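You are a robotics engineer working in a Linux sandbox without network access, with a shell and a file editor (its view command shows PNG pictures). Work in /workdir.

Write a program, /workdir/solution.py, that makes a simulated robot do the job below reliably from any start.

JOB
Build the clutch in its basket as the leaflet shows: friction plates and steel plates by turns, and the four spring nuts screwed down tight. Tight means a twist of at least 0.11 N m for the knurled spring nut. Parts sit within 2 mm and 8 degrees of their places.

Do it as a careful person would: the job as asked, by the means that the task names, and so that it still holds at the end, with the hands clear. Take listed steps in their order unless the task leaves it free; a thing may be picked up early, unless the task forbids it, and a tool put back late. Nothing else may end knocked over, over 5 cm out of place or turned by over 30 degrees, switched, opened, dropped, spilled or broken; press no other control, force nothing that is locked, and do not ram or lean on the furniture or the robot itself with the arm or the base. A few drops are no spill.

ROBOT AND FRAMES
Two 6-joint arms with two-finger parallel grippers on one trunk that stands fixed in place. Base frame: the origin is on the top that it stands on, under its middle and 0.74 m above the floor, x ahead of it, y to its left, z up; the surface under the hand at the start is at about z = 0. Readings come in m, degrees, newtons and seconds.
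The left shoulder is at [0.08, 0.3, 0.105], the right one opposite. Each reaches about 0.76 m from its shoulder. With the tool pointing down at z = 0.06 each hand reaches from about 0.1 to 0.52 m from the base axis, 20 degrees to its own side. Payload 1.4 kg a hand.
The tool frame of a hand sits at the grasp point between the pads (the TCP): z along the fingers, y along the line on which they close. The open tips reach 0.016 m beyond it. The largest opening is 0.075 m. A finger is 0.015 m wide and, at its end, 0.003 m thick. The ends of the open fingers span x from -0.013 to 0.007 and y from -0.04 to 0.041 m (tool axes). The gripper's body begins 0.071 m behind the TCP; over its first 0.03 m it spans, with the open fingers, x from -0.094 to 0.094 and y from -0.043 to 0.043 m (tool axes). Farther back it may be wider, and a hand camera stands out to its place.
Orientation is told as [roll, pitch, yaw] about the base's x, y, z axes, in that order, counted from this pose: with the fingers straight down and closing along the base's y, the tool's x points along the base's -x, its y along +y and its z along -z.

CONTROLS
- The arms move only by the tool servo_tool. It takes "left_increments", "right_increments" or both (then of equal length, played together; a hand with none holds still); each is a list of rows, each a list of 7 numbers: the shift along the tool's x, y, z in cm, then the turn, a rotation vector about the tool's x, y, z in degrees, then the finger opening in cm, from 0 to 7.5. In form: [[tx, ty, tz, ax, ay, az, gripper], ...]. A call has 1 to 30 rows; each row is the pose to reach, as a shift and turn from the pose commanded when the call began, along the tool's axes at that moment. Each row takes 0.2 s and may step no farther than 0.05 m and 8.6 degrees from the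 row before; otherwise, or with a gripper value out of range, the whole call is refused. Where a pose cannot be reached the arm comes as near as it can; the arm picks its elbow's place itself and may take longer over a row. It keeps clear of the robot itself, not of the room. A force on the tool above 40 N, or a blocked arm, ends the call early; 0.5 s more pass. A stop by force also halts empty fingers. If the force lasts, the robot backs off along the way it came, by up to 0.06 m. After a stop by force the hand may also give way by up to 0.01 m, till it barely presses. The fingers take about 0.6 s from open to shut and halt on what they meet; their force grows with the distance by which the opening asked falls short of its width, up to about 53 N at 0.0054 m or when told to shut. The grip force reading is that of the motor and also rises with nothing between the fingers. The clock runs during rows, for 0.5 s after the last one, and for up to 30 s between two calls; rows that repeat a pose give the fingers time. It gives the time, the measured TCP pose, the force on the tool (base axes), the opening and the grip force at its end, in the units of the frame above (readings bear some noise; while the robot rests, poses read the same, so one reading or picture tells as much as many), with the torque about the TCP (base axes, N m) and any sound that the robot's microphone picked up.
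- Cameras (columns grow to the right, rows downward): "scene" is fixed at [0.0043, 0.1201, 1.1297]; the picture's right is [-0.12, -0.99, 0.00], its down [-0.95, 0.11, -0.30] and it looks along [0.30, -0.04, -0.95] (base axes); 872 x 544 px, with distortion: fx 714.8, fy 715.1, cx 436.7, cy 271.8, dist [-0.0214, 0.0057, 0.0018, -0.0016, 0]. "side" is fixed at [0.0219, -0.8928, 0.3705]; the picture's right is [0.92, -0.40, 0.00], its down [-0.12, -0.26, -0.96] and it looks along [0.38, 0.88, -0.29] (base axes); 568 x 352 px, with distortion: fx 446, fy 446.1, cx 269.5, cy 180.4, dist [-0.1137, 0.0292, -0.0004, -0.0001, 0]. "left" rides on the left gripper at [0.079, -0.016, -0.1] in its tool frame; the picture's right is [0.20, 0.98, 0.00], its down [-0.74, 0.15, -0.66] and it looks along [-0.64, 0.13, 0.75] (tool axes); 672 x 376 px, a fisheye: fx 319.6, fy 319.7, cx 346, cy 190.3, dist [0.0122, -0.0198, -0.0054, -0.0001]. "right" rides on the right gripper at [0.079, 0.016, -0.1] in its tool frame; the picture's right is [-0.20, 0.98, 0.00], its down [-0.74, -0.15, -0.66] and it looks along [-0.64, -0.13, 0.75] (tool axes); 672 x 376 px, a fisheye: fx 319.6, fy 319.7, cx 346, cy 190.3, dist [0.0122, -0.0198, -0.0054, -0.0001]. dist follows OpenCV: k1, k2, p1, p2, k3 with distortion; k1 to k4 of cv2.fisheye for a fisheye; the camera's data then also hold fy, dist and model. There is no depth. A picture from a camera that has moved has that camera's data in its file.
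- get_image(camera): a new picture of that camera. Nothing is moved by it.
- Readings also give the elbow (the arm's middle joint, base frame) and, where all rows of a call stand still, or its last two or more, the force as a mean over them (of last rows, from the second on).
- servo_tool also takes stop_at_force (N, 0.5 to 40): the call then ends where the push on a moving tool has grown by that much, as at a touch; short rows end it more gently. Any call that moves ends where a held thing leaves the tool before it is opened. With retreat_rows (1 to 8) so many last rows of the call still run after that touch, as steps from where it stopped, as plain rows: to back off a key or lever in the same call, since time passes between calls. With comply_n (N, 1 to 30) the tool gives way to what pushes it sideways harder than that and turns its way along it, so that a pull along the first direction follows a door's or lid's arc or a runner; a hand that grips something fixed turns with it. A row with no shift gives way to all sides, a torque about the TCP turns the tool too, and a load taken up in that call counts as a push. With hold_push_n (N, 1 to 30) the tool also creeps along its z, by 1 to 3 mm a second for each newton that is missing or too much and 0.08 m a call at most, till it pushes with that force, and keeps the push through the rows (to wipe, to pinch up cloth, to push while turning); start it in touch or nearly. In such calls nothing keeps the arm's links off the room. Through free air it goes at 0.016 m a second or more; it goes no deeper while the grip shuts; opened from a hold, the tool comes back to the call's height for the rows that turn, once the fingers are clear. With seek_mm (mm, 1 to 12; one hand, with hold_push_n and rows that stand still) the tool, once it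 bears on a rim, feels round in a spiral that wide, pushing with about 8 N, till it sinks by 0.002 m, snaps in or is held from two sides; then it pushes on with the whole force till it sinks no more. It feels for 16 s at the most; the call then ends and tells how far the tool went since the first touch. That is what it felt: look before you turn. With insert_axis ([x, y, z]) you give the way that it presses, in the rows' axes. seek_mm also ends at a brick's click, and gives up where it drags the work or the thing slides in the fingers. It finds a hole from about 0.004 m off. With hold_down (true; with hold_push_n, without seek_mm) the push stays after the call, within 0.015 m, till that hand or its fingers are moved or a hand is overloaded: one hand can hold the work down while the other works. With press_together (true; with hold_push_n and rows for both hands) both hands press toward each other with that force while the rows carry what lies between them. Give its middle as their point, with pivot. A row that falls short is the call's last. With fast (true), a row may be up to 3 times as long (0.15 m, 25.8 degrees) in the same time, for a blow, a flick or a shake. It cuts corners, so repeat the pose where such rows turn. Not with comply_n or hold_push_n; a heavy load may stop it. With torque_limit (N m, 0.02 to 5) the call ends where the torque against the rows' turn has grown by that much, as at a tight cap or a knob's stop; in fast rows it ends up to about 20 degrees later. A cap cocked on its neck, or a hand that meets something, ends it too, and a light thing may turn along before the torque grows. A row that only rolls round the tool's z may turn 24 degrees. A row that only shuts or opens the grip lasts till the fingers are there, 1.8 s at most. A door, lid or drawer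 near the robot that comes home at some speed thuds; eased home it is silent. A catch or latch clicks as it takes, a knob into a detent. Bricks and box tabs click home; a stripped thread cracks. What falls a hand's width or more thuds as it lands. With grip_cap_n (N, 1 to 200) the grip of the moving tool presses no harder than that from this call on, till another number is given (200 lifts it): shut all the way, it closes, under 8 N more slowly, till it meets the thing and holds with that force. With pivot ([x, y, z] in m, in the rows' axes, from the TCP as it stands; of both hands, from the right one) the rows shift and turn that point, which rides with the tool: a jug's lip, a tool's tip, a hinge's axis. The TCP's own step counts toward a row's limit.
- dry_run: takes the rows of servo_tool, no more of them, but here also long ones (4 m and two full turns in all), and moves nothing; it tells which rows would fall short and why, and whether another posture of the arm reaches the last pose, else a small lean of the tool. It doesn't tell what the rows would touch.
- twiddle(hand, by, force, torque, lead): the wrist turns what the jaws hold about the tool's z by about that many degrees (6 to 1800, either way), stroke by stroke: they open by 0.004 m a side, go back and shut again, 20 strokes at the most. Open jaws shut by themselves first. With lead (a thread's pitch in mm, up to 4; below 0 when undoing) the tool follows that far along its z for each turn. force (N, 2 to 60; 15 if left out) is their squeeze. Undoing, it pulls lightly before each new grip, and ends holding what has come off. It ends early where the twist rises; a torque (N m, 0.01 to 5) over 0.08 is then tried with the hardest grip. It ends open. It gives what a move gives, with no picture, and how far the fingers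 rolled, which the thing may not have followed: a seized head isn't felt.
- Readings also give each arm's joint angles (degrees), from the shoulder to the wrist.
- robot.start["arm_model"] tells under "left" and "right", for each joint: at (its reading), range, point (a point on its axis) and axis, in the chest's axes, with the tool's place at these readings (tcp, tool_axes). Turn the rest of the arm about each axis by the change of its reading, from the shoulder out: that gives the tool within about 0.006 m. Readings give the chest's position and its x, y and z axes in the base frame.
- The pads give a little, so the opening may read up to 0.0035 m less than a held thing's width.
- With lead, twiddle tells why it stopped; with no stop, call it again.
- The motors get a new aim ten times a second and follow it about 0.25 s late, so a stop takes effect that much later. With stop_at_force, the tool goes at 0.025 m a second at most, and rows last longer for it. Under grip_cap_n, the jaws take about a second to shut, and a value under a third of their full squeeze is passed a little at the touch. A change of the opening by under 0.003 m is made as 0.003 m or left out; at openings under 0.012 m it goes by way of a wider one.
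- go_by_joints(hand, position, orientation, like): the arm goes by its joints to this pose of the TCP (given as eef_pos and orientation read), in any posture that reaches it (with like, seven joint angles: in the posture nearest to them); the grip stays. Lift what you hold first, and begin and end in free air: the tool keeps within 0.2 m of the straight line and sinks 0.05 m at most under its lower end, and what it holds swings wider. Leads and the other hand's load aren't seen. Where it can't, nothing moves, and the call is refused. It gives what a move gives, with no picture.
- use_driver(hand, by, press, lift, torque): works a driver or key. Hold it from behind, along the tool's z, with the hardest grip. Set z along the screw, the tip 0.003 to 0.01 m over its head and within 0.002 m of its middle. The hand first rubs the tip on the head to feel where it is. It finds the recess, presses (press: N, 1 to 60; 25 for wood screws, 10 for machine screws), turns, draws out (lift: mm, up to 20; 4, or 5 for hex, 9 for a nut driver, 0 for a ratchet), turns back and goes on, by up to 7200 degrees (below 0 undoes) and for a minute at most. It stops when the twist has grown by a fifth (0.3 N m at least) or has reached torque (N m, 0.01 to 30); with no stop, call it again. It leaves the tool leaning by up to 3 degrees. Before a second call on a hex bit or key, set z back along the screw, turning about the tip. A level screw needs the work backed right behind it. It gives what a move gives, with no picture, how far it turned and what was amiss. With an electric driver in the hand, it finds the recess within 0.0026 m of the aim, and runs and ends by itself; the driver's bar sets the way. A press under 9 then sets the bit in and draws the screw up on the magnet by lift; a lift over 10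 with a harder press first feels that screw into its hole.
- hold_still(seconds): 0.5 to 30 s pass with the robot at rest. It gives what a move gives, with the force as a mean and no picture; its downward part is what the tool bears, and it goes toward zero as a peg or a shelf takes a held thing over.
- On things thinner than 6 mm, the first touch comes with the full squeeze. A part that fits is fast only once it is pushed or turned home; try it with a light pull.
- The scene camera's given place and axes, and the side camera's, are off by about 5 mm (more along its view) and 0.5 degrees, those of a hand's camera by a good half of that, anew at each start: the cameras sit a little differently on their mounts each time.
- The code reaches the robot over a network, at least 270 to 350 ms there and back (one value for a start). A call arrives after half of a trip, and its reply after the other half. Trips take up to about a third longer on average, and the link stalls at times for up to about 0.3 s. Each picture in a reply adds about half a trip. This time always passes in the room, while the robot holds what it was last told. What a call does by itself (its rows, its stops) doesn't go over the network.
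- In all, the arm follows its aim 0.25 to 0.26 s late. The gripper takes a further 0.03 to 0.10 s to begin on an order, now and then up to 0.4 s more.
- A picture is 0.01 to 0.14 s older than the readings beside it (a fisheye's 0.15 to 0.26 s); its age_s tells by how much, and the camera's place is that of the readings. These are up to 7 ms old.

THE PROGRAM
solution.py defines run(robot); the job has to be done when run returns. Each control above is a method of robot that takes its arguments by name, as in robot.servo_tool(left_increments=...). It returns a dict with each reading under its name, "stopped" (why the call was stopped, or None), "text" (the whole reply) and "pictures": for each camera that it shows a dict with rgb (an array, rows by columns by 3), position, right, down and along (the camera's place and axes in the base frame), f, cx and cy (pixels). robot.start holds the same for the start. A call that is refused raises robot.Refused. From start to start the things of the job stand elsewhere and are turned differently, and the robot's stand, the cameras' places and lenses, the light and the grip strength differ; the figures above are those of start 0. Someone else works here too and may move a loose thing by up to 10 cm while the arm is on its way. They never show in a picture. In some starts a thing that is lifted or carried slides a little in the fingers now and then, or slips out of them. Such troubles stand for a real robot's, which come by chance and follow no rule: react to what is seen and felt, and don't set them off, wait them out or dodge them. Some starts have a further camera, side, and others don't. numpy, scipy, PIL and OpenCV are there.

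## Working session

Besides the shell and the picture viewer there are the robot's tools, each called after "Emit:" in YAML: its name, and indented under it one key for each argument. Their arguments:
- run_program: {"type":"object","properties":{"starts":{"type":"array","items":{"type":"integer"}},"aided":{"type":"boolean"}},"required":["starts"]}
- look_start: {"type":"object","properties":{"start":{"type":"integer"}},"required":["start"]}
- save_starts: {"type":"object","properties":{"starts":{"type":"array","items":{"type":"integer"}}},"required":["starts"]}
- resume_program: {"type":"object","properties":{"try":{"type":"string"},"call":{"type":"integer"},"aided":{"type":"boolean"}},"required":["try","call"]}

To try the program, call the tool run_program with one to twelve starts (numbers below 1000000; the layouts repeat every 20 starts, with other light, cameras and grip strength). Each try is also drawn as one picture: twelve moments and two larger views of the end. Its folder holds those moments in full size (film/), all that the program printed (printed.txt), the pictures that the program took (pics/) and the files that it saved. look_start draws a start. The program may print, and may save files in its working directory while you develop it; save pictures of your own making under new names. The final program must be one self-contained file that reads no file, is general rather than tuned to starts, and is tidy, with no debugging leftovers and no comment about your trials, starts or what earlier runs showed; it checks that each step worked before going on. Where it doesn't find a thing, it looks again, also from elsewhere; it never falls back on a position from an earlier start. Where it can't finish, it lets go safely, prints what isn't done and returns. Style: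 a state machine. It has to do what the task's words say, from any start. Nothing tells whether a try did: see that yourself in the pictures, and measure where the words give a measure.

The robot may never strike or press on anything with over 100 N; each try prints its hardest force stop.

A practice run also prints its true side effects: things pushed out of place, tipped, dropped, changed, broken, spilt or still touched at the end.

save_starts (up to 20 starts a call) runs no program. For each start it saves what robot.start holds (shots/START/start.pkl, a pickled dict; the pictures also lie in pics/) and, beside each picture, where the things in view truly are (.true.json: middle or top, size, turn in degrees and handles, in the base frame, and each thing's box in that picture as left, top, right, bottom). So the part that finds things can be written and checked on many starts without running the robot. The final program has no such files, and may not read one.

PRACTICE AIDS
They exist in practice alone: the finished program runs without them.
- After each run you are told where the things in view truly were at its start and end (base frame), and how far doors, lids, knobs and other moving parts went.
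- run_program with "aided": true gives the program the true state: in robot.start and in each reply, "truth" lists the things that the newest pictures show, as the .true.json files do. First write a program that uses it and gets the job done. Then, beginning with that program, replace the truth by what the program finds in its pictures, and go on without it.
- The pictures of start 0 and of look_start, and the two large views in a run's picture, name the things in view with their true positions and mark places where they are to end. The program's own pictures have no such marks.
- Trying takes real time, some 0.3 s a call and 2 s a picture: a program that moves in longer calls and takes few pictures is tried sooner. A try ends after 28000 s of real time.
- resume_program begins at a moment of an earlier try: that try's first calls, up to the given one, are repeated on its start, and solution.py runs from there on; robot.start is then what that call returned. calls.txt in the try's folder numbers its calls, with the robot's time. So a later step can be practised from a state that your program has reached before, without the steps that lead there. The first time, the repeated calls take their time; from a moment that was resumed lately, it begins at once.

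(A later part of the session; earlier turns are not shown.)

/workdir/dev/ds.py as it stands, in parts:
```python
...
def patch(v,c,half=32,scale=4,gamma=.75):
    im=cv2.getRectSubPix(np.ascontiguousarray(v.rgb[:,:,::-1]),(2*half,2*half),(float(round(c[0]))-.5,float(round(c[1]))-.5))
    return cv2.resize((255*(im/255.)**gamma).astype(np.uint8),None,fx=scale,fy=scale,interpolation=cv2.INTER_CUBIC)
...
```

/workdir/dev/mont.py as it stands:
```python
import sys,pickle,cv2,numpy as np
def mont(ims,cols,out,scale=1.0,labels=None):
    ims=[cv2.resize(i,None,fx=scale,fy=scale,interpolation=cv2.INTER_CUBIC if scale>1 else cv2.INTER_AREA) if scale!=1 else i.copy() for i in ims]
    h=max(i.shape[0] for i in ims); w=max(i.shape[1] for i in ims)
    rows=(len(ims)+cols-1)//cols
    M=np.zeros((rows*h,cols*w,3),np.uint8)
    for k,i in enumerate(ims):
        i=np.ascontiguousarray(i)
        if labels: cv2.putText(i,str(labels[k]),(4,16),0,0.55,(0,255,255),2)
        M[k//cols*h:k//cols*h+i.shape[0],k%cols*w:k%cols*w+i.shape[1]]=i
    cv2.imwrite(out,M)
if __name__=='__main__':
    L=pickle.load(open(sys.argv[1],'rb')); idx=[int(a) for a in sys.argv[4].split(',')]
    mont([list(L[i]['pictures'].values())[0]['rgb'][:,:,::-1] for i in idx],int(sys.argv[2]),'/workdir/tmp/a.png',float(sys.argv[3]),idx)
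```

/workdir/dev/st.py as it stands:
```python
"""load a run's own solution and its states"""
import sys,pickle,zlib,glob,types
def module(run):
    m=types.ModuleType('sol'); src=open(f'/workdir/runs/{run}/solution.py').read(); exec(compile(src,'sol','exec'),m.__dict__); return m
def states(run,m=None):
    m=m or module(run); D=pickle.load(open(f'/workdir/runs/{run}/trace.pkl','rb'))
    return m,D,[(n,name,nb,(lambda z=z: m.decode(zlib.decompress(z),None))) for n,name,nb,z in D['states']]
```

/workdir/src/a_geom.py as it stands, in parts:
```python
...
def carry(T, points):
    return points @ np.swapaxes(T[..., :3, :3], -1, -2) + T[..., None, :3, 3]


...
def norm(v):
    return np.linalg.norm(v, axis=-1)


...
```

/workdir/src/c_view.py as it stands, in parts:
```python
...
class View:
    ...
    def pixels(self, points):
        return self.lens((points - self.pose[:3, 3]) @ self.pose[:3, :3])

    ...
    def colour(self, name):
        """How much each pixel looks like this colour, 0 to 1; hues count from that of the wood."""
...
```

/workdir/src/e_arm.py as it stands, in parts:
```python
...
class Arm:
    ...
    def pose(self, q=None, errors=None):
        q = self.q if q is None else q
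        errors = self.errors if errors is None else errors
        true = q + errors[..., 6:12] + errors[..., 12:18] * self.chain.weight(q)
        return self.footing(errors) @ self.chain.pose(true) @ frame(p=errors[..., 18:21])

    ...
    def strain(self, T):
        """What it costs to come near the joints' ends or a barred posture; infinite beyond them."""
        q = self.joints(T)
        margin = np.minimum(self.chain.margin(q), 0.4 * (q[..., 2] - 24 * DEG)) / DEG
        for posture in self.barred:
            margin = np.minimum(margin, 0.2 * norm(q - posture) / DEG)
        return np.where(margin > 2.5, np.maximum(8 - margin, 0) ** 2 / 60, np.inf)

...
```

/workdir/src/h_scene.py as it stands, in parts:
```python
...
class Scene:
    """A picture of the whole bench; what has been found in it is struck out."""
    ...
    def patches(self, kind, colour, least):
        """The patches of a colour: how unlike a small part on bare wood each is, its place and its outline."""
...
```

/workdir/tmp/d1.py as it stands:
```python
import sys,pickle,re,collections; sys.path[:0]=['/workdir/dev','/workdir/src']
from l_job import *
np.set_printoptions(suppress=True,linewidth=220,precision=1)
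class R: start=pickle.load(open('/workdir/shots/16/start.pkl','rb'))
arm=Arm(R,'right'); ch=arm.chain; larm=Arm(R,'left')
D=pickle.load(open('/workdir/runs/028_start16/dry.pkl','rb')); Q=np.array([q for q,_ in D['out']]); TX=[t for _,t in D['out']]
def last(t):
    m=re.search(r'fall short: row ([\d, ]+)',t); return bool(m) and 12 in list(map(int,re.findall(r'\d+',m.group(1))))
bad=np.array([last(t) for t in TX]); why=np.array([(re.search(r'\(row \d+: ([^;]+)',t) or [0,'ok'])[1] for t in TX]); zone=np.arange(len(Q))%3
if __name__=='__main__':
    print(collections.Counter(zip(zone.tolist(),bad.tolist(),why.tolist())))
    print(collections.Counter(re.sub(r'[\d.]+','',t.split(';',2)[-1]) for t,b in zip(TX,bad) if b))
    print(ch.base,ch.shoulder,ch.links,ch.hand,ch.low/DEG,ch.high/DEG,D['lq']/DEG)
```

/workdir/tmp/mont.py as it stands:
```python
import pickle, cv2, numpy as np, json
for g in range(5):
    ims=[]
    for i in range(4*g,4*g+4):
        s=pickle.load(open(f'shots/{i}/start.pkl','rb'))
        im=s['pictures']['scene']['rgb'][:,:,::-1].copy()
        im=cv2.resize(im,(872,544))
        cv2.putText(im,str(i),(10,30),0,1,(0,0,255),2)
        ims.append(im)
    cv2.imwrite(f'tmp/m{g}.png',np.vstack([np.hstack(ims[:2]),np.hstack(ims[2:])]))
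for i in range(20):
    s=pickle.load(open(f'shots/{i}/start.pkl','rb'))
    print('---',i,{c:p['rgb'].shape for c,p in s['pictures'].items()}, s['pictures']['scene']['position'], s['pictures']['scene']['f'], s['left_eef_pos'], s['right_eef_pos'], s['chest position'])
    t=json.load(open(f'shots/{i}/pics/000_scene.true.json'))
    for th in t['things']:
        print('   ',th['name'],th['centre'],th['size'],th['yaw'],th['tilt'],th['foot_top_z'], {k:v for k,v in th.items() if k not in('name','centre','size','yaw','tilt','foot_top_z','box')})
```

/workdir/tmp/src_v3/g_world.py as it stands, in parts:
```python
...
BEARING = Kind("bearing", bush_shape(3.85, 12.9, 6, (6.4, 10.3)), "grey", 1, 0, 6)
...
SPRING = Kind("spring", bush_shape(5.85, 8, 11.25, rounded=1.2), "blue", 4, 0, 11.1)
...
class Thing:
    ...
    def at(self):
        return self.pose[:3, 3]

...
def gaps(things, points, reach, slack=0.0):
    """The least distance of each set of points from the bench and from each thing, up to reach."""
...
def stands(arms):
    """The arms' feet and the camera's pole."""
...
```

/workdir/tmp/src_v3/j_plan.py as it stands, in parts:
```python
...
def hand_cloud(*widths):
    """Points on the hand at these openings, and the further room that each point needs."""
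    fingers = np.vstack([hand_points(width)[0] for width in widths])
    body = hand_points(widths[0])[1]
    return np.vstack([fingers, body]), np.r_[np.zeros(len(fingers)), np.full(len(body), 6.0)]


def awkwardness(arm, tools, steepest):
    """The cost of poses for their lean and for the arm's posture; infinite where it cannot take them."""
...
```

View /workdir/tmp/a.png

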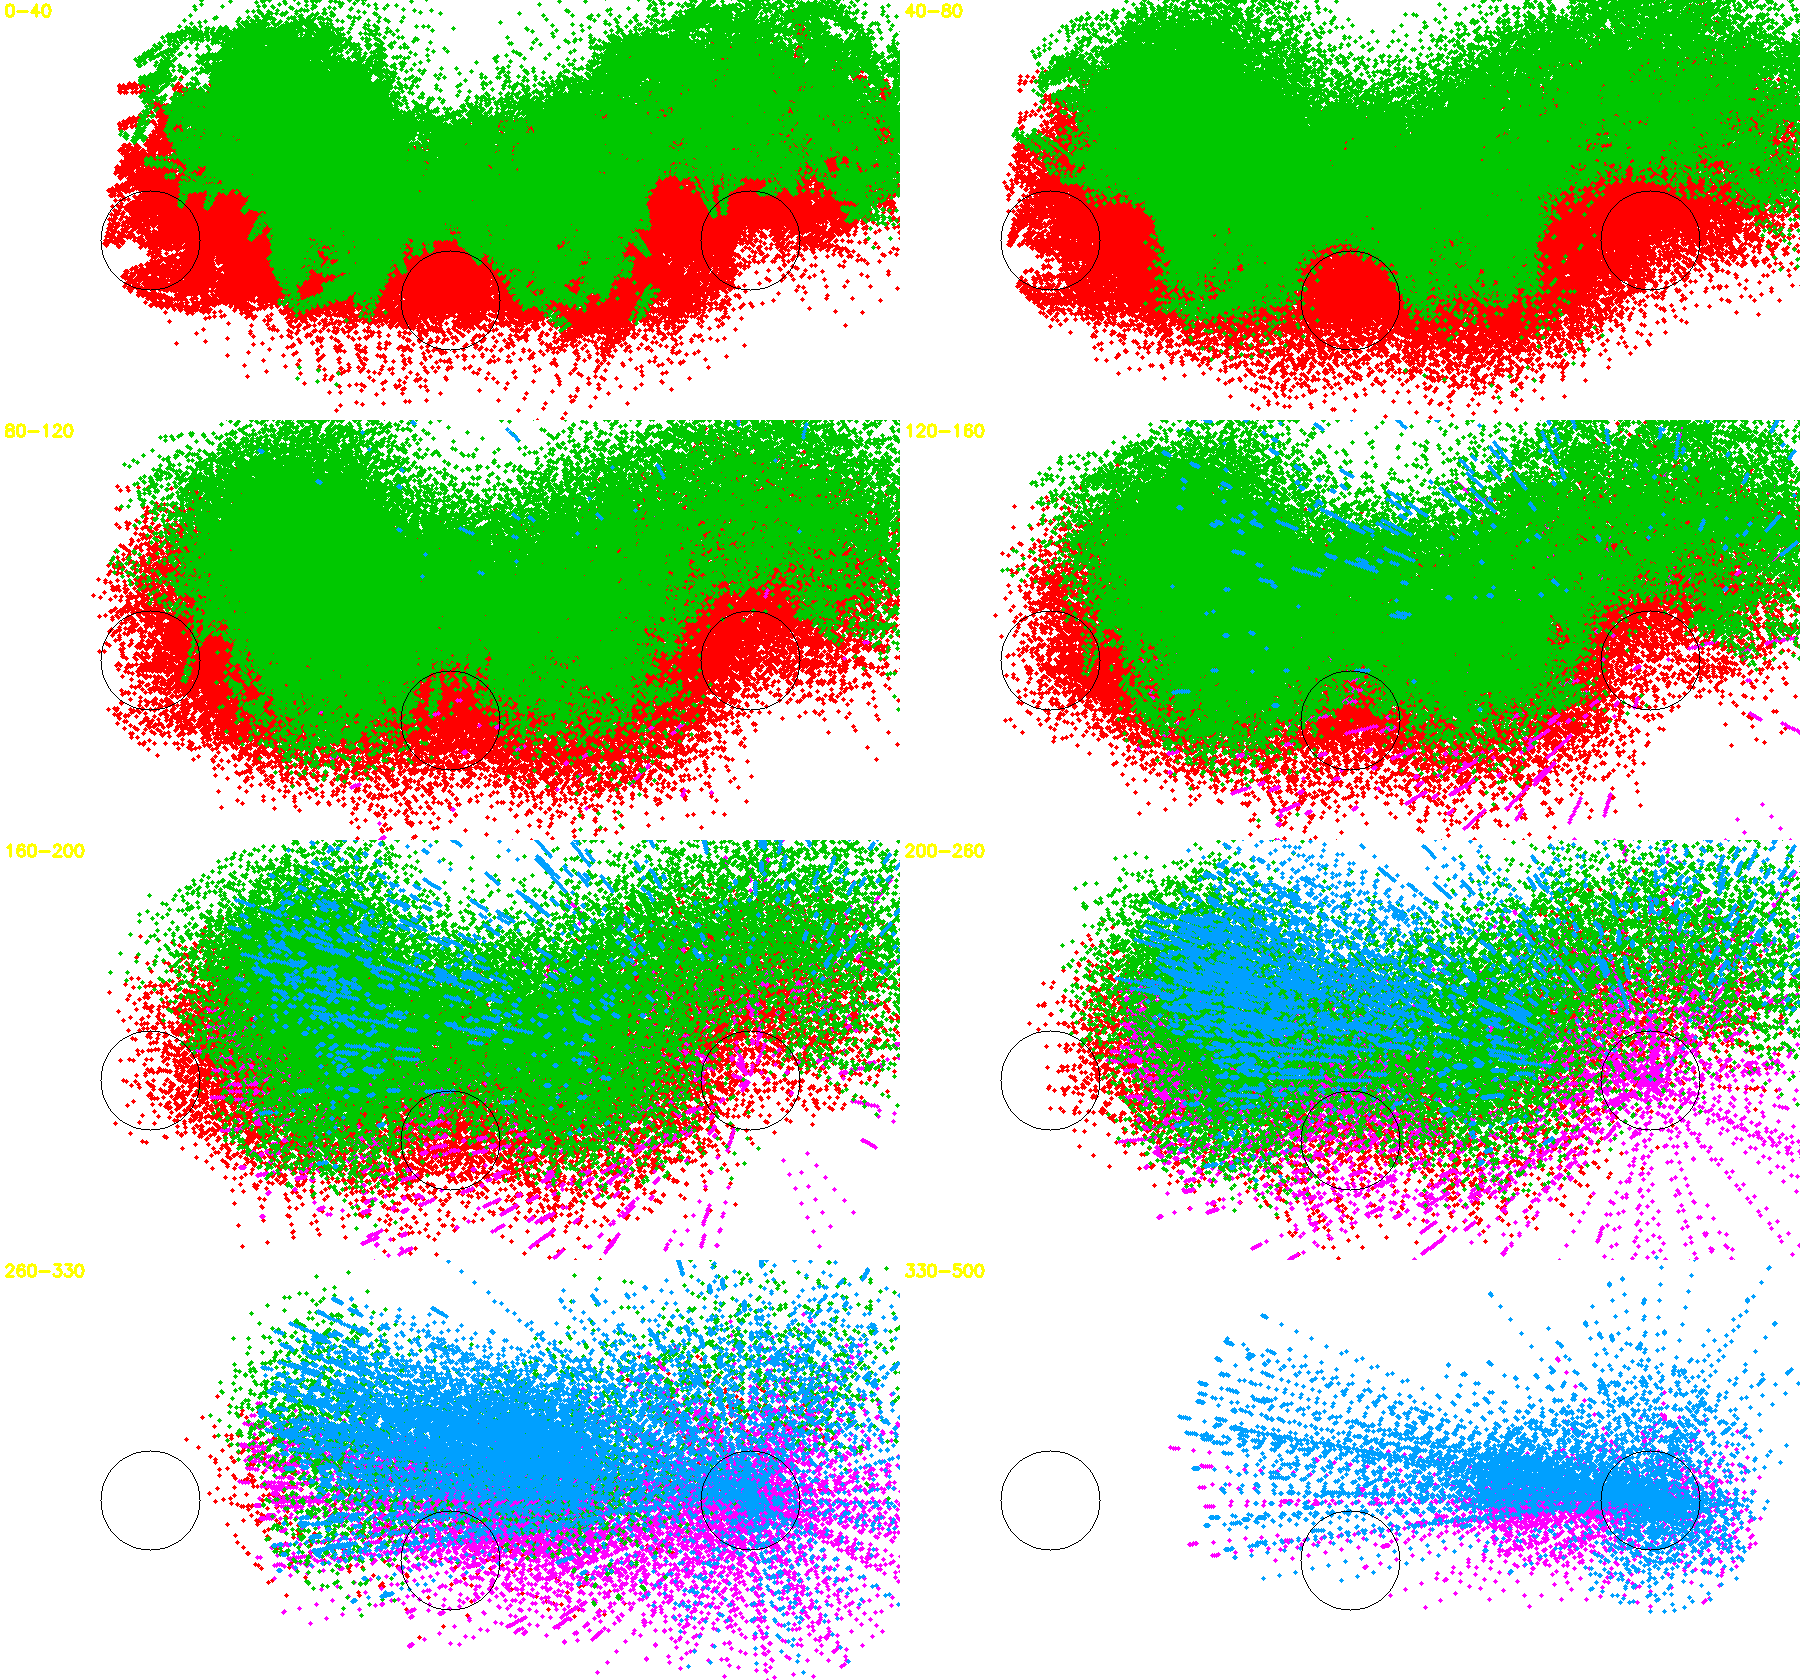

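```bash
cd /workdir; cat > tmp/d4.py <<'E'
from d1 import *
from scipy.optimize import minimize
T,J,A=ch.pose(Q,axes=True)
class A_: chain=ch
stand=stands([arm,larm])
pts,slack=hand_cloud(75.); W=carry(T,pts)
g=gaps([stand],W,60,slack)[1]
cur=np.isfinite(awkwardness(arm,T,90))&(g>1.8); ok=np.isfinite(arm.strain(T))
for z in range(3):
    k=(zone==z)&ok; print('current zone',z,'good kept %.2f bad let in %.2f'%(cur[k&~bad].mean(),cur[k&bad].mean()),(k&~bad).sum(),(k&bad).sum())
def segd(X_,a,b):
    d=b-a; t=np.clip(((X_-a)*d).sum(-1)/(d*d).sum(-1),0,1); return norm(X_-a-t[...,None]*d)
cam=carry(T,np.array([[85,0,-100.]]))[:,0]; wrist=J[:,4]
def box(P,c,h): d=np.abs(P-c)-h; return norm(np.maximum(d,0))+np.minimum(d.max(-1),0)
def cyl(P,c,r,top):
    d=np.stack([norm(P[...,:2]-c)-r,P[...,2]-top],-1); return norm(np.maximum(d,0))+np.minimum(d.max(-1),0)
def feats(p):
    F={}
    F['plate']=np.minimum(*[(box(W,np.array([60,s*300,0]),np.array([p[0],p[1],p[2]]))-slack).min(1) for s in (1,-1)])
    F['column']=np.minimum(*[(cyl(W,np.array([60,s*300]),p[3],p[4])-slack).min(1) for s in (1,-1)])
    F['otherup']=(cyl(W,np.array([60,300]),p[5],400)-slack).min(1)
    F['mast']=(cyl(W,np.zeros(2),p[6],p[7])-slack).min(1)
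    F['back']=W[...,0].min(1)-p[8]
    F['camup']=segd(cam,J[:,1],J[:,2])-p[9]
    F['wrist']=norm((wrist-ch.base)[:,:2])-p[10]
    F['bodyup']=(segd(W,J[:,None,1],J[:,None,2])-slack).min(1)-p[11]
    F['mast2']=(cyl(W,np.array([p[12],0]),p[13],700)-slack).min(1)
    return F
def loss(p):
    m=np.array(list(feats(p).values())); m=-3*np.log(np.exp(-np.clip(m,-60,90)/3).sum(0))
    return np.logaddexp(0,np.where(bad,m,-m)/4).mean()
p=np.array([45,110,15,55,130,45,55,100,-30,55,110,30,-20,30.])
r=minimize(loss,p,method='L-BFGS-B',options=dict(eps=.5,maxiter=40)); p=r.x; print(p,r.fun)
F=feats(p); M=np.array(list(F.values())); m=M.min(0)
for z in range(3):
    k=zone==z; print(z,'good kept %.2f bad let in %.2f'%((m[k&~bad]>0).mean(),(m[k&bad]>0).mean()),collections.Counter(np.array(list(F))[M.argmin(0)[k&bad&(m<0)]].tolist()), np.percentile(m[k&bad],[90,95,99]))
E
cd tmp; python3 d4.py
```

```text
current zone 0 good kept 0.50 bad let in 0.06 360 431
current zone 1 good kept 0.64 bad let in 0.11 433 358
current zone 2 good kept 0.91 bad let in 0.30 422 257
[  36.5  107.2   53.3   53.1   94.    31.1   44.    74.2 -103.1   50.6   35.1   15.8  -23.3    9.8] 0.2131644714443594
0 good kept 0.91 bad let in 0.08 Counter({'column': 207, 'plate': 122, 'camup': 32, 'bodyup': 17, 'back': 11, 'mast': 10, 'wrist': 1, 'mast2': 1}) [-2.3  4.2 17.1]
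1 good kept 0.90 bad let in 0.12 Counter({'mast': 213, 'plate': 36, 'mast2': 36, 'back': 28, 'column': 4, 'camup': 1}) [0.7 4.6 9.7]
2 good kept 0.95 bad let in 0.07 Counter({'plate': 188, 'column': 55, 'otherup': 30, 'mast': 24, 'back': 9, 'mast2': 3}) [-2.4  2.3  8.2]
```

```bash
cd /workdir; cat > tmp/sc.py <<'E'
"""sc.py RUN index-of-scene-view [crop x0 y0 x1 y1 scale]: scene picture with the open mask and the things of the next choose"""
import sys; sys.path[:0]=['/workdir/dev']
import st, numpy as np, cv2
from mont import mont
ims=[];lab=[]
for spec in sys.argv[1].split('+'):
    run,call=spec.split(':'); m,D,S=st.states(run)
    n,name,nb,get=[s for s in S if s[1] in('choose','search') and s[0]>=int(call)][0]; a=get()
    j=max(j for j,v in enumerate(D['views']) if v['call']<=n and v.get('model')!='fisheye'); p=dict(D['views'][j]); p['rgb']=cv2.imdecode(p['png'],1)
    sc=m.Scene(p,a.correction,a.hands); v=sc.view; s=2
    im=cv2.resize((255*(v.rgb[:,:,::-1]/255.)**.8).astype(np.uint8),None,fx=s,fy=s,interpolation=cv2.INTER_CUBIC)
    cv2.drawContours(im,[c*s for c in cv2.findContours(sc.open,cv2.RETR_LIST,cv2.CHAIN_APPROX_NONE)[0]],-1,(0,255,0),1)
    for t in a.things:
        if t.kind in (*m.SMALL,*m.LARGE) and t not in a.built: cv2.putText(im,t.kind.name[:3],tuple((v.pixels(t.at)*s+[8,-8]).astype(int)),0,.5,(255,0,255),1)
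    x0,y0,x1,y1=map(int,sys.argv[2].split(',')) if len(sys.argv)>2 else (100,0,800,520)
    ims.append(im[y0*s:y1*s,x0*s:x1*s]); lab.append(spec+' v%d'%j)
mont(ims,len(ims),'/workdir/tmp/a.png',labels=lab)
E
grep -n "search" runs/027_start31/trace.txt | head -2; grep -n "search" runs/027_start35/trace.txt | head -2; grep -n "search" runs/027_start53/trace.txt | head -2; python3 tmp/sc.py 027_start31:$(grep "search" runs/027_start31/trace.txt | head -1 | cut -d' ' -f1)
```

```text
227:397 t750 search 
232:  File "solution.py", line 1924, in search
487:848 t1604 search 
492:  File "solution.py", line 1924, in search
325:556 t1050 search 
330:  File "solution.py", line 1924, in searchTraceback (most recent call last):
  File "/workdir/tmp/sc.py", line 10, in <module>
    sc=m.Scene(p,a.correction,a.hands); v=sc.view; s=2
  File "sol", line 926, in __init__
  File "sol", line 2359, in _init
KeyError: 'robot'
```

View /workdir/tmp/a.png

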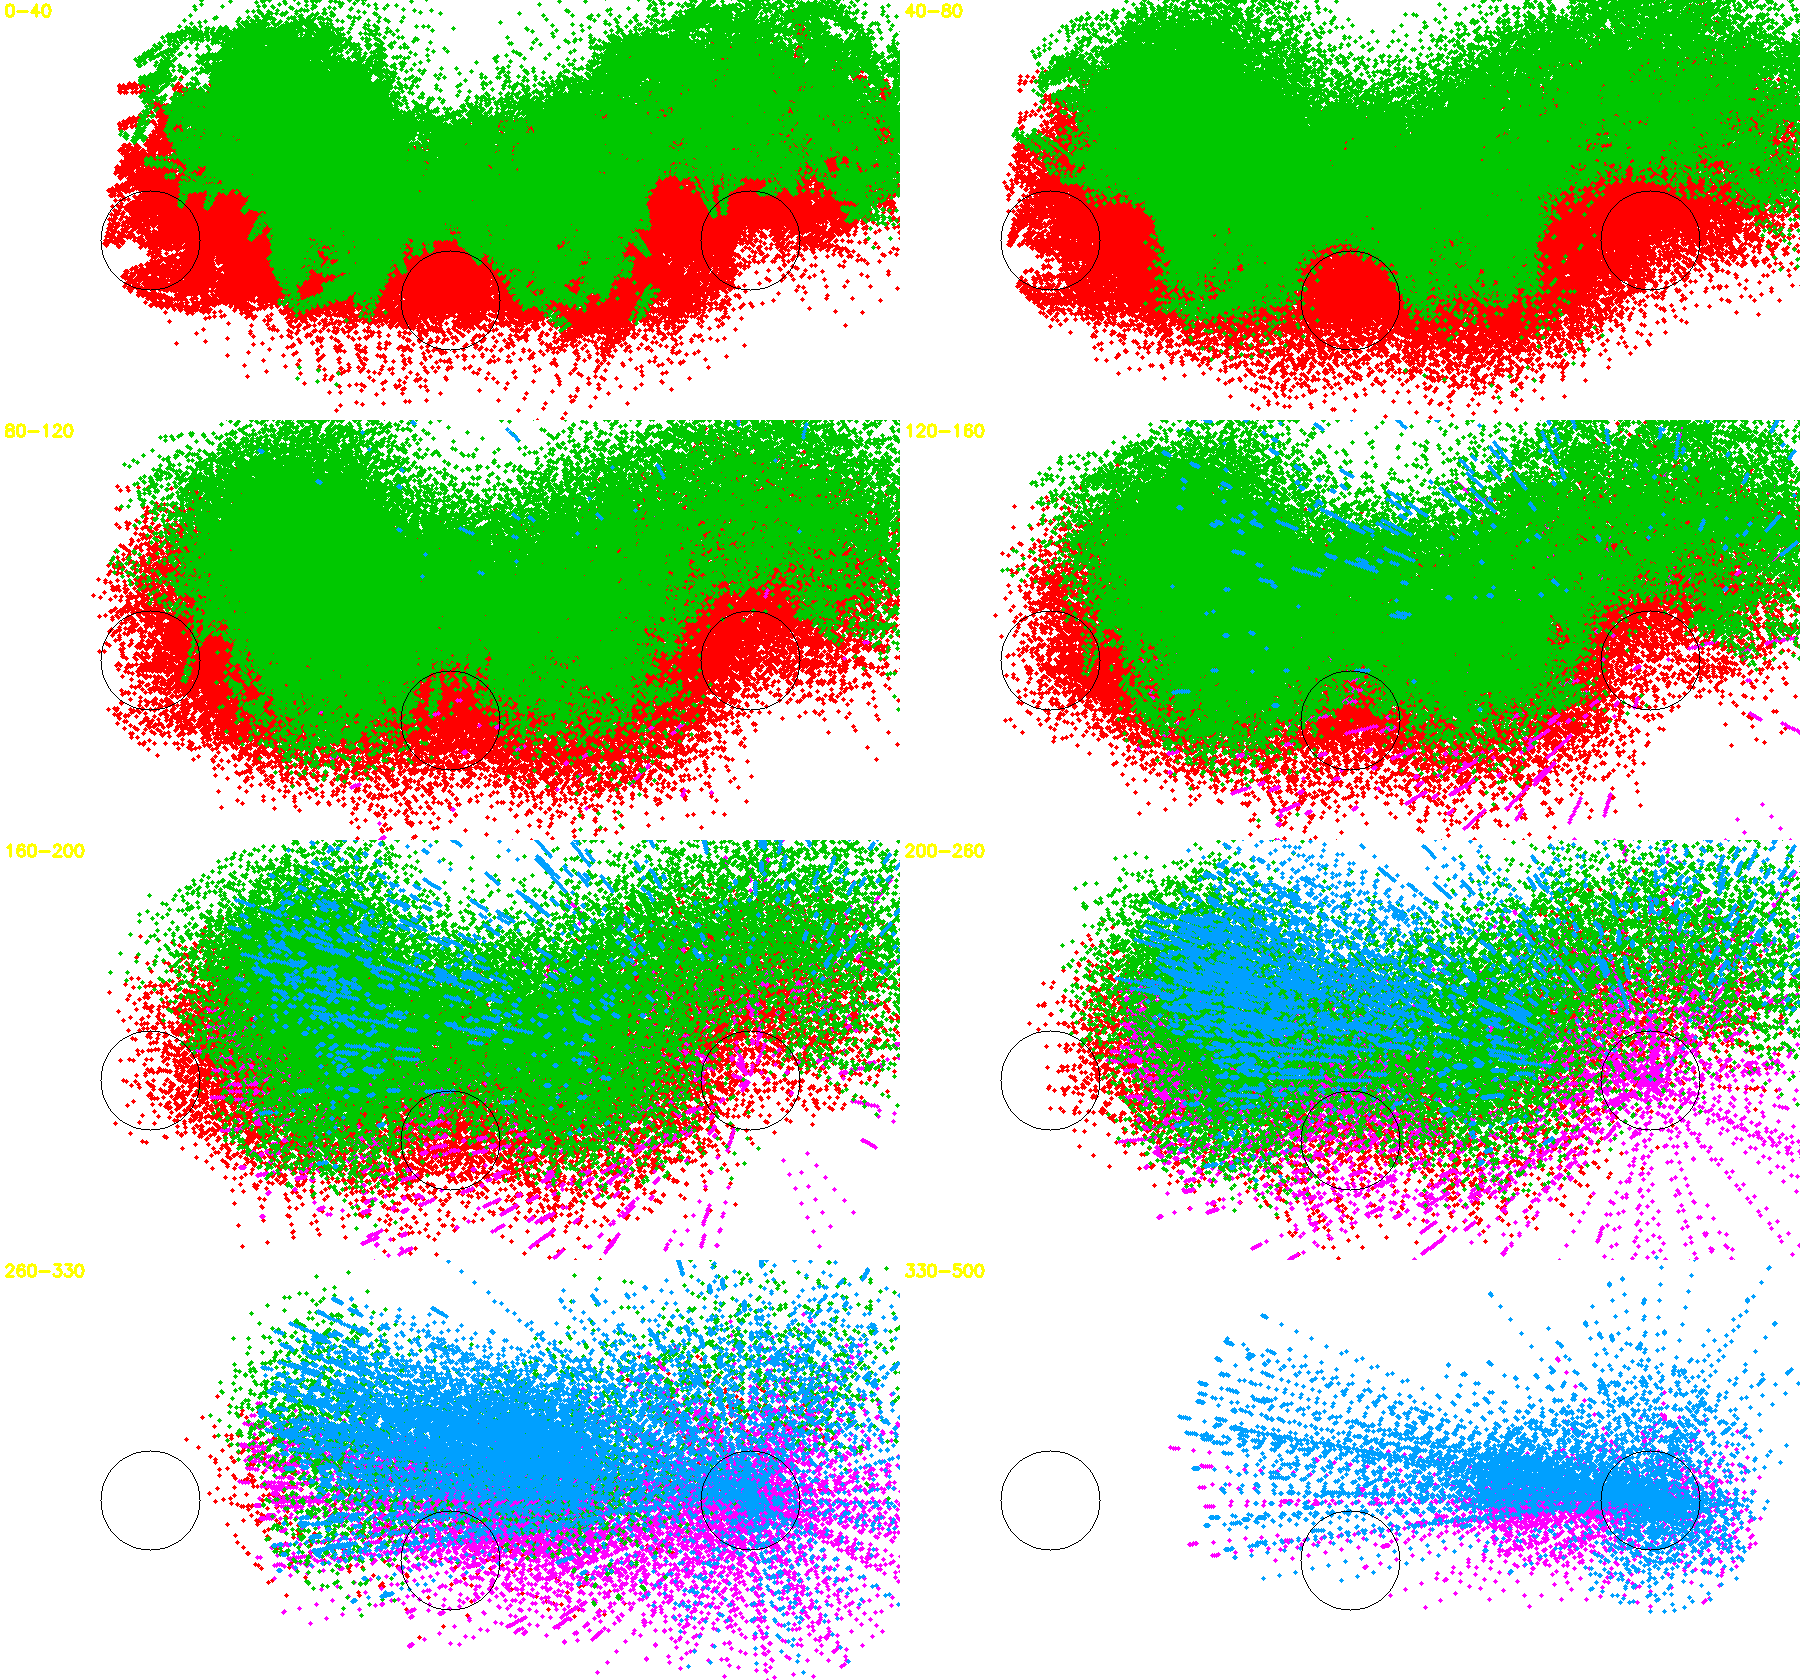

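```bash
cd /workdir; rm -f tmp/a.png; sed -i 's/m=m or module(run); D=/m=m or module(run); m.View.__init__=m._View; D=/' dev/st.py; python3 tmp/sc.py 027_start31:397+027_start35:848 200,60,760,500
```

```text
(no output)
```

View /workdir/tmp/a.png

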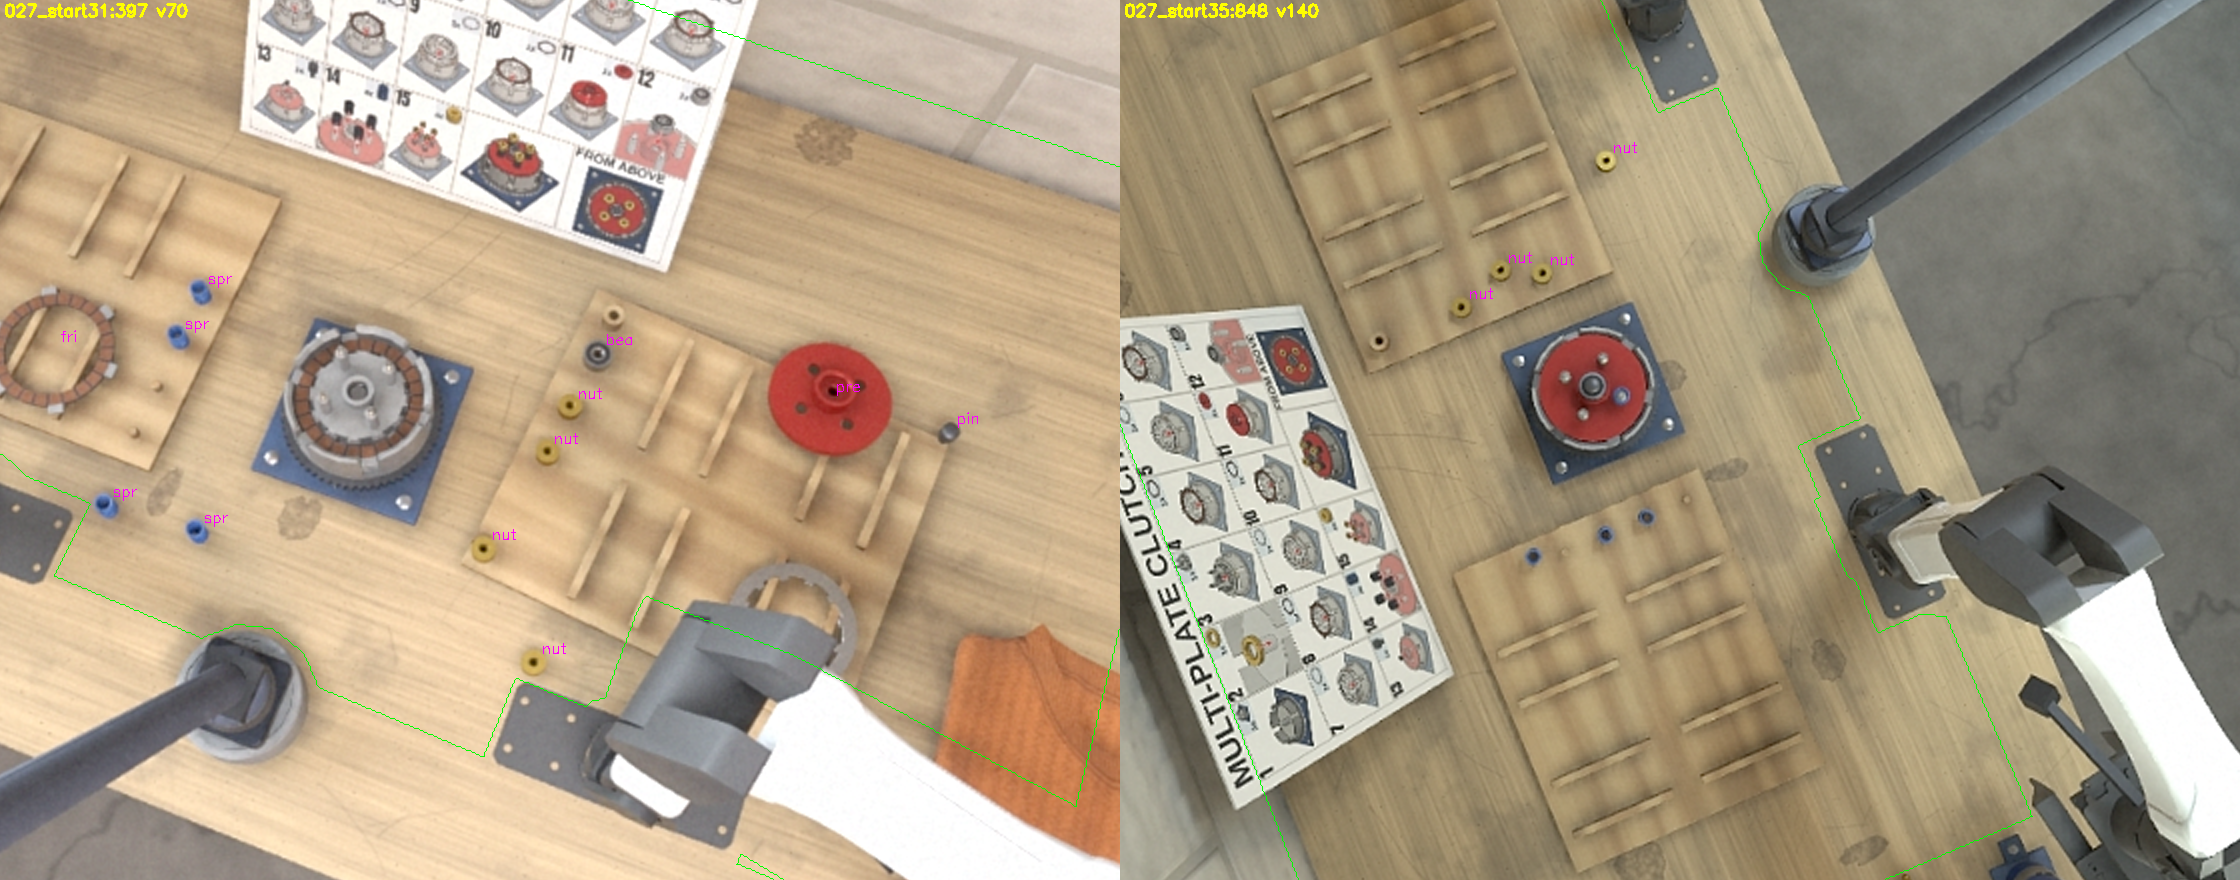

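```bash
cd /workdir; rm -f tmp/a.png; cat tmp/t7.py; sed -n '/def colour/,/^    def [a-z]*(self/p' src/c_view.py; sed -n '/^class View/,/def lens/p' src/c_view.py; cat > tmp/t9.py <<'E'
import sys,glob,json; sys.path[:0]=['/workdir/dev','/workdir/tmp']
from t7 import *
from ds import patch
ims=[];lab=[]
for run,call,pts in (('027_start35',848,[(403,192),(325,195),(282,200)]),('027_start53',556,[(172,-124),(381,152)])):
    m,D,S=st.states(run); n,name,nb,get=[s for s in S if s[1]=='search' and s[0]>=call][0]; a=get()
    j=max(j for j,v in enumerate(D['views']) if v['call']<=n and v.get('model')!='fisheye'); p=dict(D['views'][j]); p['rgb']=cv2.imdecode(p['png'],1)
    sc=Scene(p,a.correction,a.hands); v=sc.view; rgb=v.rgb
    for q in pts:
        for k,col,least in ((SPRING,'blue',.5),(SPRING,'blue',.2),(SPRING,'grey',.5),(BEARING,'grey',.5),(BEARING,'grey',.8)):
            print(q,k.name,col,least,[(round(ms,1),at[:2].round().tolist(),len(rim)) for ms,at,rim in sc.patches(k,col,least) if norm(at[:2]-q)<20])
        c=v.pixels(np.r_[q,14.]); v.rgb=rgb; ims.append(patch(v,c,16,6)); lab.append(str(q))
        v.rgb=(np.dstack([v.colour('brass'),v.colour('grey')*.5,v.colour('blue')])*255).astype(np.uint8); ims.append(patch(v,c,16,6,1)); lab.append(''); v.rgb=rgb
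mont(ims,10,'/workdir/tmp/a.png',labels=lab)
E
python3 tmp/t9.py
```

```text
# replay inspect of small parts and the scene search on recorded runs
import sys,glob,time; sys.path[:0]=['/workdir/dev']
from show import *
import l_job as J, st
from multiprocessing import Pool
def conv(t):
    k={**KINDS,}.get(t.kind.name)
    if k is None: return None
    n=Thing(k,t.pose); n.close=t.close; return n
def one(run):
    m,D,S=st.states(run); out=[]; out2=[]
    for i,(n,name,nb,get) in enumerate(S[:-2]):
        if name=='inspect' and S[i+1][1]=='plan' and sys.argv[1]=='i':
            a,b=get(),S[i+1][3](); k=KINDS[a.part.kind.name]
            if k not in SMALL: continue
            idx=[j for j,v in enumerate(D['views']) if n<v['call']<=S[i+1][0] and v['state']=='inspect']; V=[getview(D,j) for j in idx]
            built=[a.clutch.basket]+a.clutch.parts
            things=[t for t in map(conv,[t for t in a.things if t in built or t.kind not in m.SMALL]) if t]
            for u in range(2,len(V)+1):
                f=measure_small(k,a.part.at,V[:u],things)
                if f.score>GOOD: break
            d=norm((f.pose[:3,3]-b.part.at)[:2]); ang=np.arccos(min(1,abs(f.pose[:3,2]@b.part.pose[:3,2]) if k is not PIN else f.pose[:3,2]@b.part.pose[:3,2]))/DEG
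            if k is PIN or d>1.5 or ang>8 or f.score<.45 or len(V)>2: out.append('%s %.2f %d/%d d%.1f a%.0f'%(k.name[:3],f.score,u,len(V),d,ang))
        if name=='choose' and sys.argv[1]=='s' and S[i+1][1]=='inspect':
            a=get(); j=max(j for j,v in enumerate(D['views']) if v['call']<=n and v.get('model')!='fisheye'); p=dict(D['views'][j]); p['rgb']=cv2.imdecode(p['png'],1)
            sc=Scene(p,a.correction,a.hands); built=[a.clutch.basket]+a.clutch.parts
            for t in a.things:
                if (t in built or t.kind not in m.SMALL) and conv(t): sc.strike_thing(conv(t))
            for k in SMALL:
                old=[t.at for t in a.things if t.kind.name==k.name and t not in built]; c=k.count-sum(t.kind.name==k.name for t in built)
                new=[t.at for t in sc.small(k,c,a.clutch.basket.at,[])] if c else []
                plus=[tuple(int(x/10)*10 for x in p[:2]) for p in new if all(norm((p-o)[:2])>12 for o in old)]; minus=[tuple(int(x/10)*10 for x in o[:2]) for o in old if all(norm((p-o)[:2])>12 for p in new)]
                if plus or minus or len(new)<c: out2.append('%s%s%s%s'%(k.name[:3],'+%s'%plus if plus else '','-%s'%minus if minus else '','?'*(c-len(new))))
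    from collections import Counter
    return run+' '+' | '.join(out)+' | '.join('%dx %s'%(c,s) for s,c in Counter(out2).items())
if __name__=='__main__':
    for r in Pool(2).imap(one,[r[5:] for r in sorted(glob.glob('runs/'+sys.argv[2]))]): print(r[:420])
    def colour(self, name):
        """How much each pixel looks like this colour, 0 to 1; hues count from that of the wood."""
        def ramp(value, low, high):
            return np.clip((value - low) / (high - low), 0, 1)

        if self.colours is None:
            logs = np.log(cv2.GaussianBlur(self.rgb.astype(np.float32), (0, 0), 0.7) + 6)
            hue = logs[..., :2] - logs[..., 1:]
            wood = (self.free > 0) & (norm(hue - WOOD) < 0.2)
            hue -= np.median(hue[wood], 0) if wood.sum() > 5000 else np.float32(WOOD)
            wood = (norm(hue) < 0.11).astype(np.float32)[..., None]
            hue -= cv2.blur(hue * wood, (61, 61)) / (cv2.blur(wood, (61, 61))[..., None] + 0.05)
            red, yellow = hue[..., 0], hue[..., 1]
            self.colours = {"grey": ramp(-red - yellow, 0.1, 0.3), "blue": ramp(-red - yellow, 0.6, 0.9),
                            "brass": ramp(yellow - red / 2, 0.12, 0.34) * ramp(red, 0.35, 0.25),
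                            "brown": ramp(red - yellow / 3, 0.05, 0.15) * ramp(red, 0.6, 0.4),
                            "red": ramp(red, 0.4, 0.7) * ramp(yellow, 0.25, 0.1), "wood": ramp(norm(hue), 0.22, 0.12)}
        return self.colours[name] * self.free

    def outline(self, shape, T, others=()):
class View:
    """A picture with its lens, the camera's pose and the pixels that may be used."""

    def __init__(self, picture):
        self.rgb = picture["rgb"]
        self.size = np.array(self.rgb.shape[1::-1])
        self.focal = np.array([picture["f"], picture.get("fy", picture["f"])])
        self.centre = np.array([picture["cx"], picture["cy"]])
        self.dist = np.array(picture.get("dist", [0.0] * 5), float)
        self.fisheye = picture.get("model") == "fisheye"
        self.pose = camera_frame(picture)
        self.tone = cv2.GaussianBlur(np.sqrt(self.rgb.astype(np.float32) + 10) * 22, (0, 0), 0.6)
        self.free = np.ones(self.rgb.shape[:2], np.uint8)
        self.directions = self.colours = None

    def lens(self, points):
(403, 192) spring blue 0.5 []
(403, 192) spring blue 0.2 [(np.float64(7.7), [404.0, 194.0], 17)]
(403, 192) spring grey 0.5 [(np.float64(5.5), [403.0, 192.0], 31)]
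(403, 192) bearing grey 0.5 [(np.float64(8.3), [403.0, 192.0], 31)]
(403, 192) bearing grey 0.8 [(np.float64(10.4), [404.0, 192.0], 31)]
(325, 195) spring blue 0.5 []
(325, 195) spring blue 0.2 [(np.float64(6.7), [327.0, 201.0], 21)]
(325, 195) spring grey 0.5 [(np.float64(5.5), [327.0, 203.0], 32)]
(325, 195) bearing grey 0.5 [(np.float64(8.3), [327.0, 203.0], 32)]
(325, 195) bearing grey 0.8 [(np.float64(10.4), [327.0, 202.0], 32)]
(282, 200) spring blue 0.5 []
(282, 200) spring blue 0.2 []
(282, 200) spring grey 0.5 [(np.float64(5.5), [280.0, 200.0], 24)]
(282, 200) bearing grey 0.5 [(np.float64(8.3), [280.0, 200.0], 24)]
(282, 200) bearing grey 0.8 [(np.float64(8.3), [280.0, 200.0], 24)]
(172, -124) spring blue 0.5 []
(172, -124) spring blue 0.2 []
(172, -124) spring grey 0.5 [(np.float64(4.1), [169.0, -125.0], 25)]
(172, -124) bearing grey 0.5 [(np.float64(9.7), [169.0, -125.0], 25)]
(172, -124) bearing grey 0.8 [(np.float64(10.0), [169.0, -126.0], 21)]
(381, 152) spring blue 0.5 []
(381, 152) spring blue 0.2 [(np.float64(11.5), [384.0, 149.0], 9)]
(381, 152) spring grey 0.5 [(np.float64(7.2), [382.0, 152.0], 27)]
(381, 152) bearing grey 0.5 [(np.float64(6.6), [382.0, 152.0], 27)]
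(381, 152) bearing grey 0.8 [(np.float64(8.6), [380.0, 152.0], 24)]
```

View /workdir/tmp/a.png

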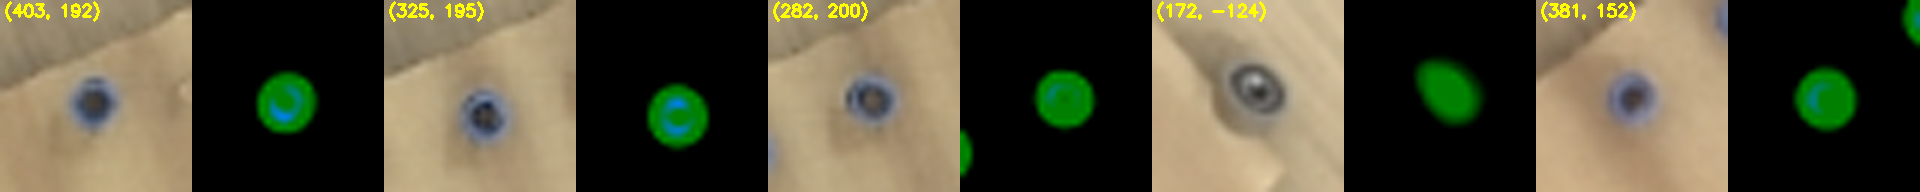

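Emit:
save_starts:
  starts: [100,101,102,103,104,105,106,107,108,109,110,111,112,113,114,115,116,117,118,119]

```text
shots/100: start.pkl, pics/000_scene.true.json, pics/000_right.true.json, pics/000_left.true.json, pics/000_side.true.json
shots/101: start.pkl, pics/000_scene.true.json, pics/000_right.true.json, pics/000_left.true.json, pics/000_side.true.json
shots/102: start.pkl, pics/000_scene.true.json, pics/000_right.true.json, pics/000_left.true.json, pics/000_side.true.json
shots/103: start.pkl, pics/000_scene.true.json, pics/000_right.true.json, pics/000_left.true.json, pics/000_side.true.json
shots/104: start.pkl, pics/000_scene.true.json, pics/000_right.true.json, pics/000_left.true.json, pics/000_side.true.json
shots/105: start.pkl, pics/000_scene.true.json, pics/000_right.true.json, pics/000_left.true.json, pics/000_side.true.json
shots/106: start.pkl, pics/000_scene.true.json, pics/000_right.true.json, pics/000_left.true.json, pics/000_side.true.json
shots/107: start.pkl, pics/000_scene.true.json, pics/000_right.true.json, pics/000_left.true.json, pics/000_side.true.json
shots/108: start.pkl, pics/000_scene.true.json, pics/000_right.true.json, pics/000_left.true.json, pics/000_side.true.json
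shots/109: start.pkl, pics/000_scene.true.json, pics/000_right.true.json, pics/000_left.true.json, pics/000_side.true.json
shots/110: start.pkl, pics/000_scene.true.json, pics/000_right.true.json, pics/000_left.true.json, pics/000_side.true.json
shots/111: start.pkl, pics/000_scene.true.json, pics/000_right.true.json, pics/000_left.true.json, pics/000_side.true.json
shots/112: start.pkl, pics/000_scene.true.json, pics/000_right.true.json, pics/000_left.true.json, pics/000_side.true.json
shots/113: start.pkl, pics/000_scene.true.json, pics/000_right.true.json, pics/000_left.true.json, pics/000_side.true.json
shots/114: start.pkl, pics/000_scene.true.json, pics/000_right.true.json, pics/000_left.true.json, pics/000_side.true.json
shots/115: start.pkl, pics/000_scene.true.json, pics/000_right.true.json, pics/000_left.true.json, pics/000_side.true.json
shots/116: start.pkl, pics/000_scene.true.json, pics/000_right.true.json, pics/000_left.true.json, pics/000_side.true.json
shots/117: start.pkl, pics/000_scene.true.json, pics/000_right.true.json, pics/000_left.true.json, pics/000_side.true.json
shots/118: start.pkl, pics/000_scene.true.json, pics/000_right.true.json, pics/000_left.true.json, pics/000_side.true.json
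shots/119: start.pkl, pics/000_scene.true.json, pics/000_right.true.json, pics/000_left.true.json, pics/000_side.true.json
```

Emit:
save_starts:
  starts: [120,121,122,123,124,125,126,127,128,129,130,131,132,133,134,135,136,137,138,139]

```text
shots/120: start.pkl, pics/000_scene.true.json, pics/000_right.true.json, pics/000_left.true.json, pics/000_side.true.json
shots/121: start.pkl, pics/000_scene.true.json, pics/000_right.true.json, pics/000_left.true.json, pics/000_side.true.json
shots/122: start.pkl, pics/000_scene.true.json, pics/000_right.true.json, pics/000_left.true.json, pics/000_side.true.json
shots/123: start.pkl, pics/000_scene.true.json, pics/000_right.true.json, pics/000_left.true.json, pics/000_side.true.json
shots/124: start.pkl, pics/000_scene.true.json, pics/000_right.true.json, pics/000_left.true.json, pics/000_side.true.json
shots/125: start.pkl, pics/000_scene.true.json, pics/000_right.true.json, pics/000_left.true.json, pics/000_side.true.json
shots/126: start.pkl, pics/000_scene.true.json, pics/000_right.true.json, pics/000_left.true.json, pics/000_side.true.json
shots/127: start.pkl, pics/000_scene.true.json, pics/000_right.true.json, pics/000_left.true.json, pics/000_side.true.json
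shots/128: start.pkl, pics/000_scene.true.json, pics/000_right.true.json, pics/000_left.true.json, pics/000_side.true.json
shots/129: start.pkl, pics/000_scene.true.json, pics/000_right.true.json, pics/000_left.true.json, pics/000_side.true.json
shots/130: start.pkl, pics/000_scene.true.json, pics/000_right.true.json, pics/000_left.true.json, pics/000_side.true.json
shots/131: start.pkl, pics/000_scene.true.json, pics/000_right.true.json, pics/000_left.true.json, pics/000_side.true.json
shots/132: start.pkl, pics/000_scene.true.json, pics/000_right.true.json, pics/000_left.true.json, pics/000_side.true.json
shots/133: start.pkl, pics/000_scene.true.json, pics/000_right.true.json, pics/000_left.true.json, pics/000_side.true.json
shots/134: start.pkl, pics/000_scene.true.json, pics/000_right.true.json, pics/000_left.true.json, pics/000_side.true.json
shots/135: start.pkl, pics/000_scene.true.json, pics/000_right.true.json, pics/000_left.true.json, pics/000_side.true.json
shots/136: start.pkl, pics/000_scene.true.json, pics/000_right.true.json, pics/000_left.true.json, pics/000_side.true.json
shots/137: start.pkl, pics/000_scene.true.json, pics/000_right.true.json, pics/000_left.true.json, pics/000_side.true.json
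shots/138: start.pkl, pics/000_scene.true.json, pics/000_right.true.json, pics/000_left.true.json, pics/000_side.true.json
shots/139: start.pkl, pics/000_scene.true.json, pics/000_right.true.json, pics/000_left.true.json, pics/000_side.true.json
```

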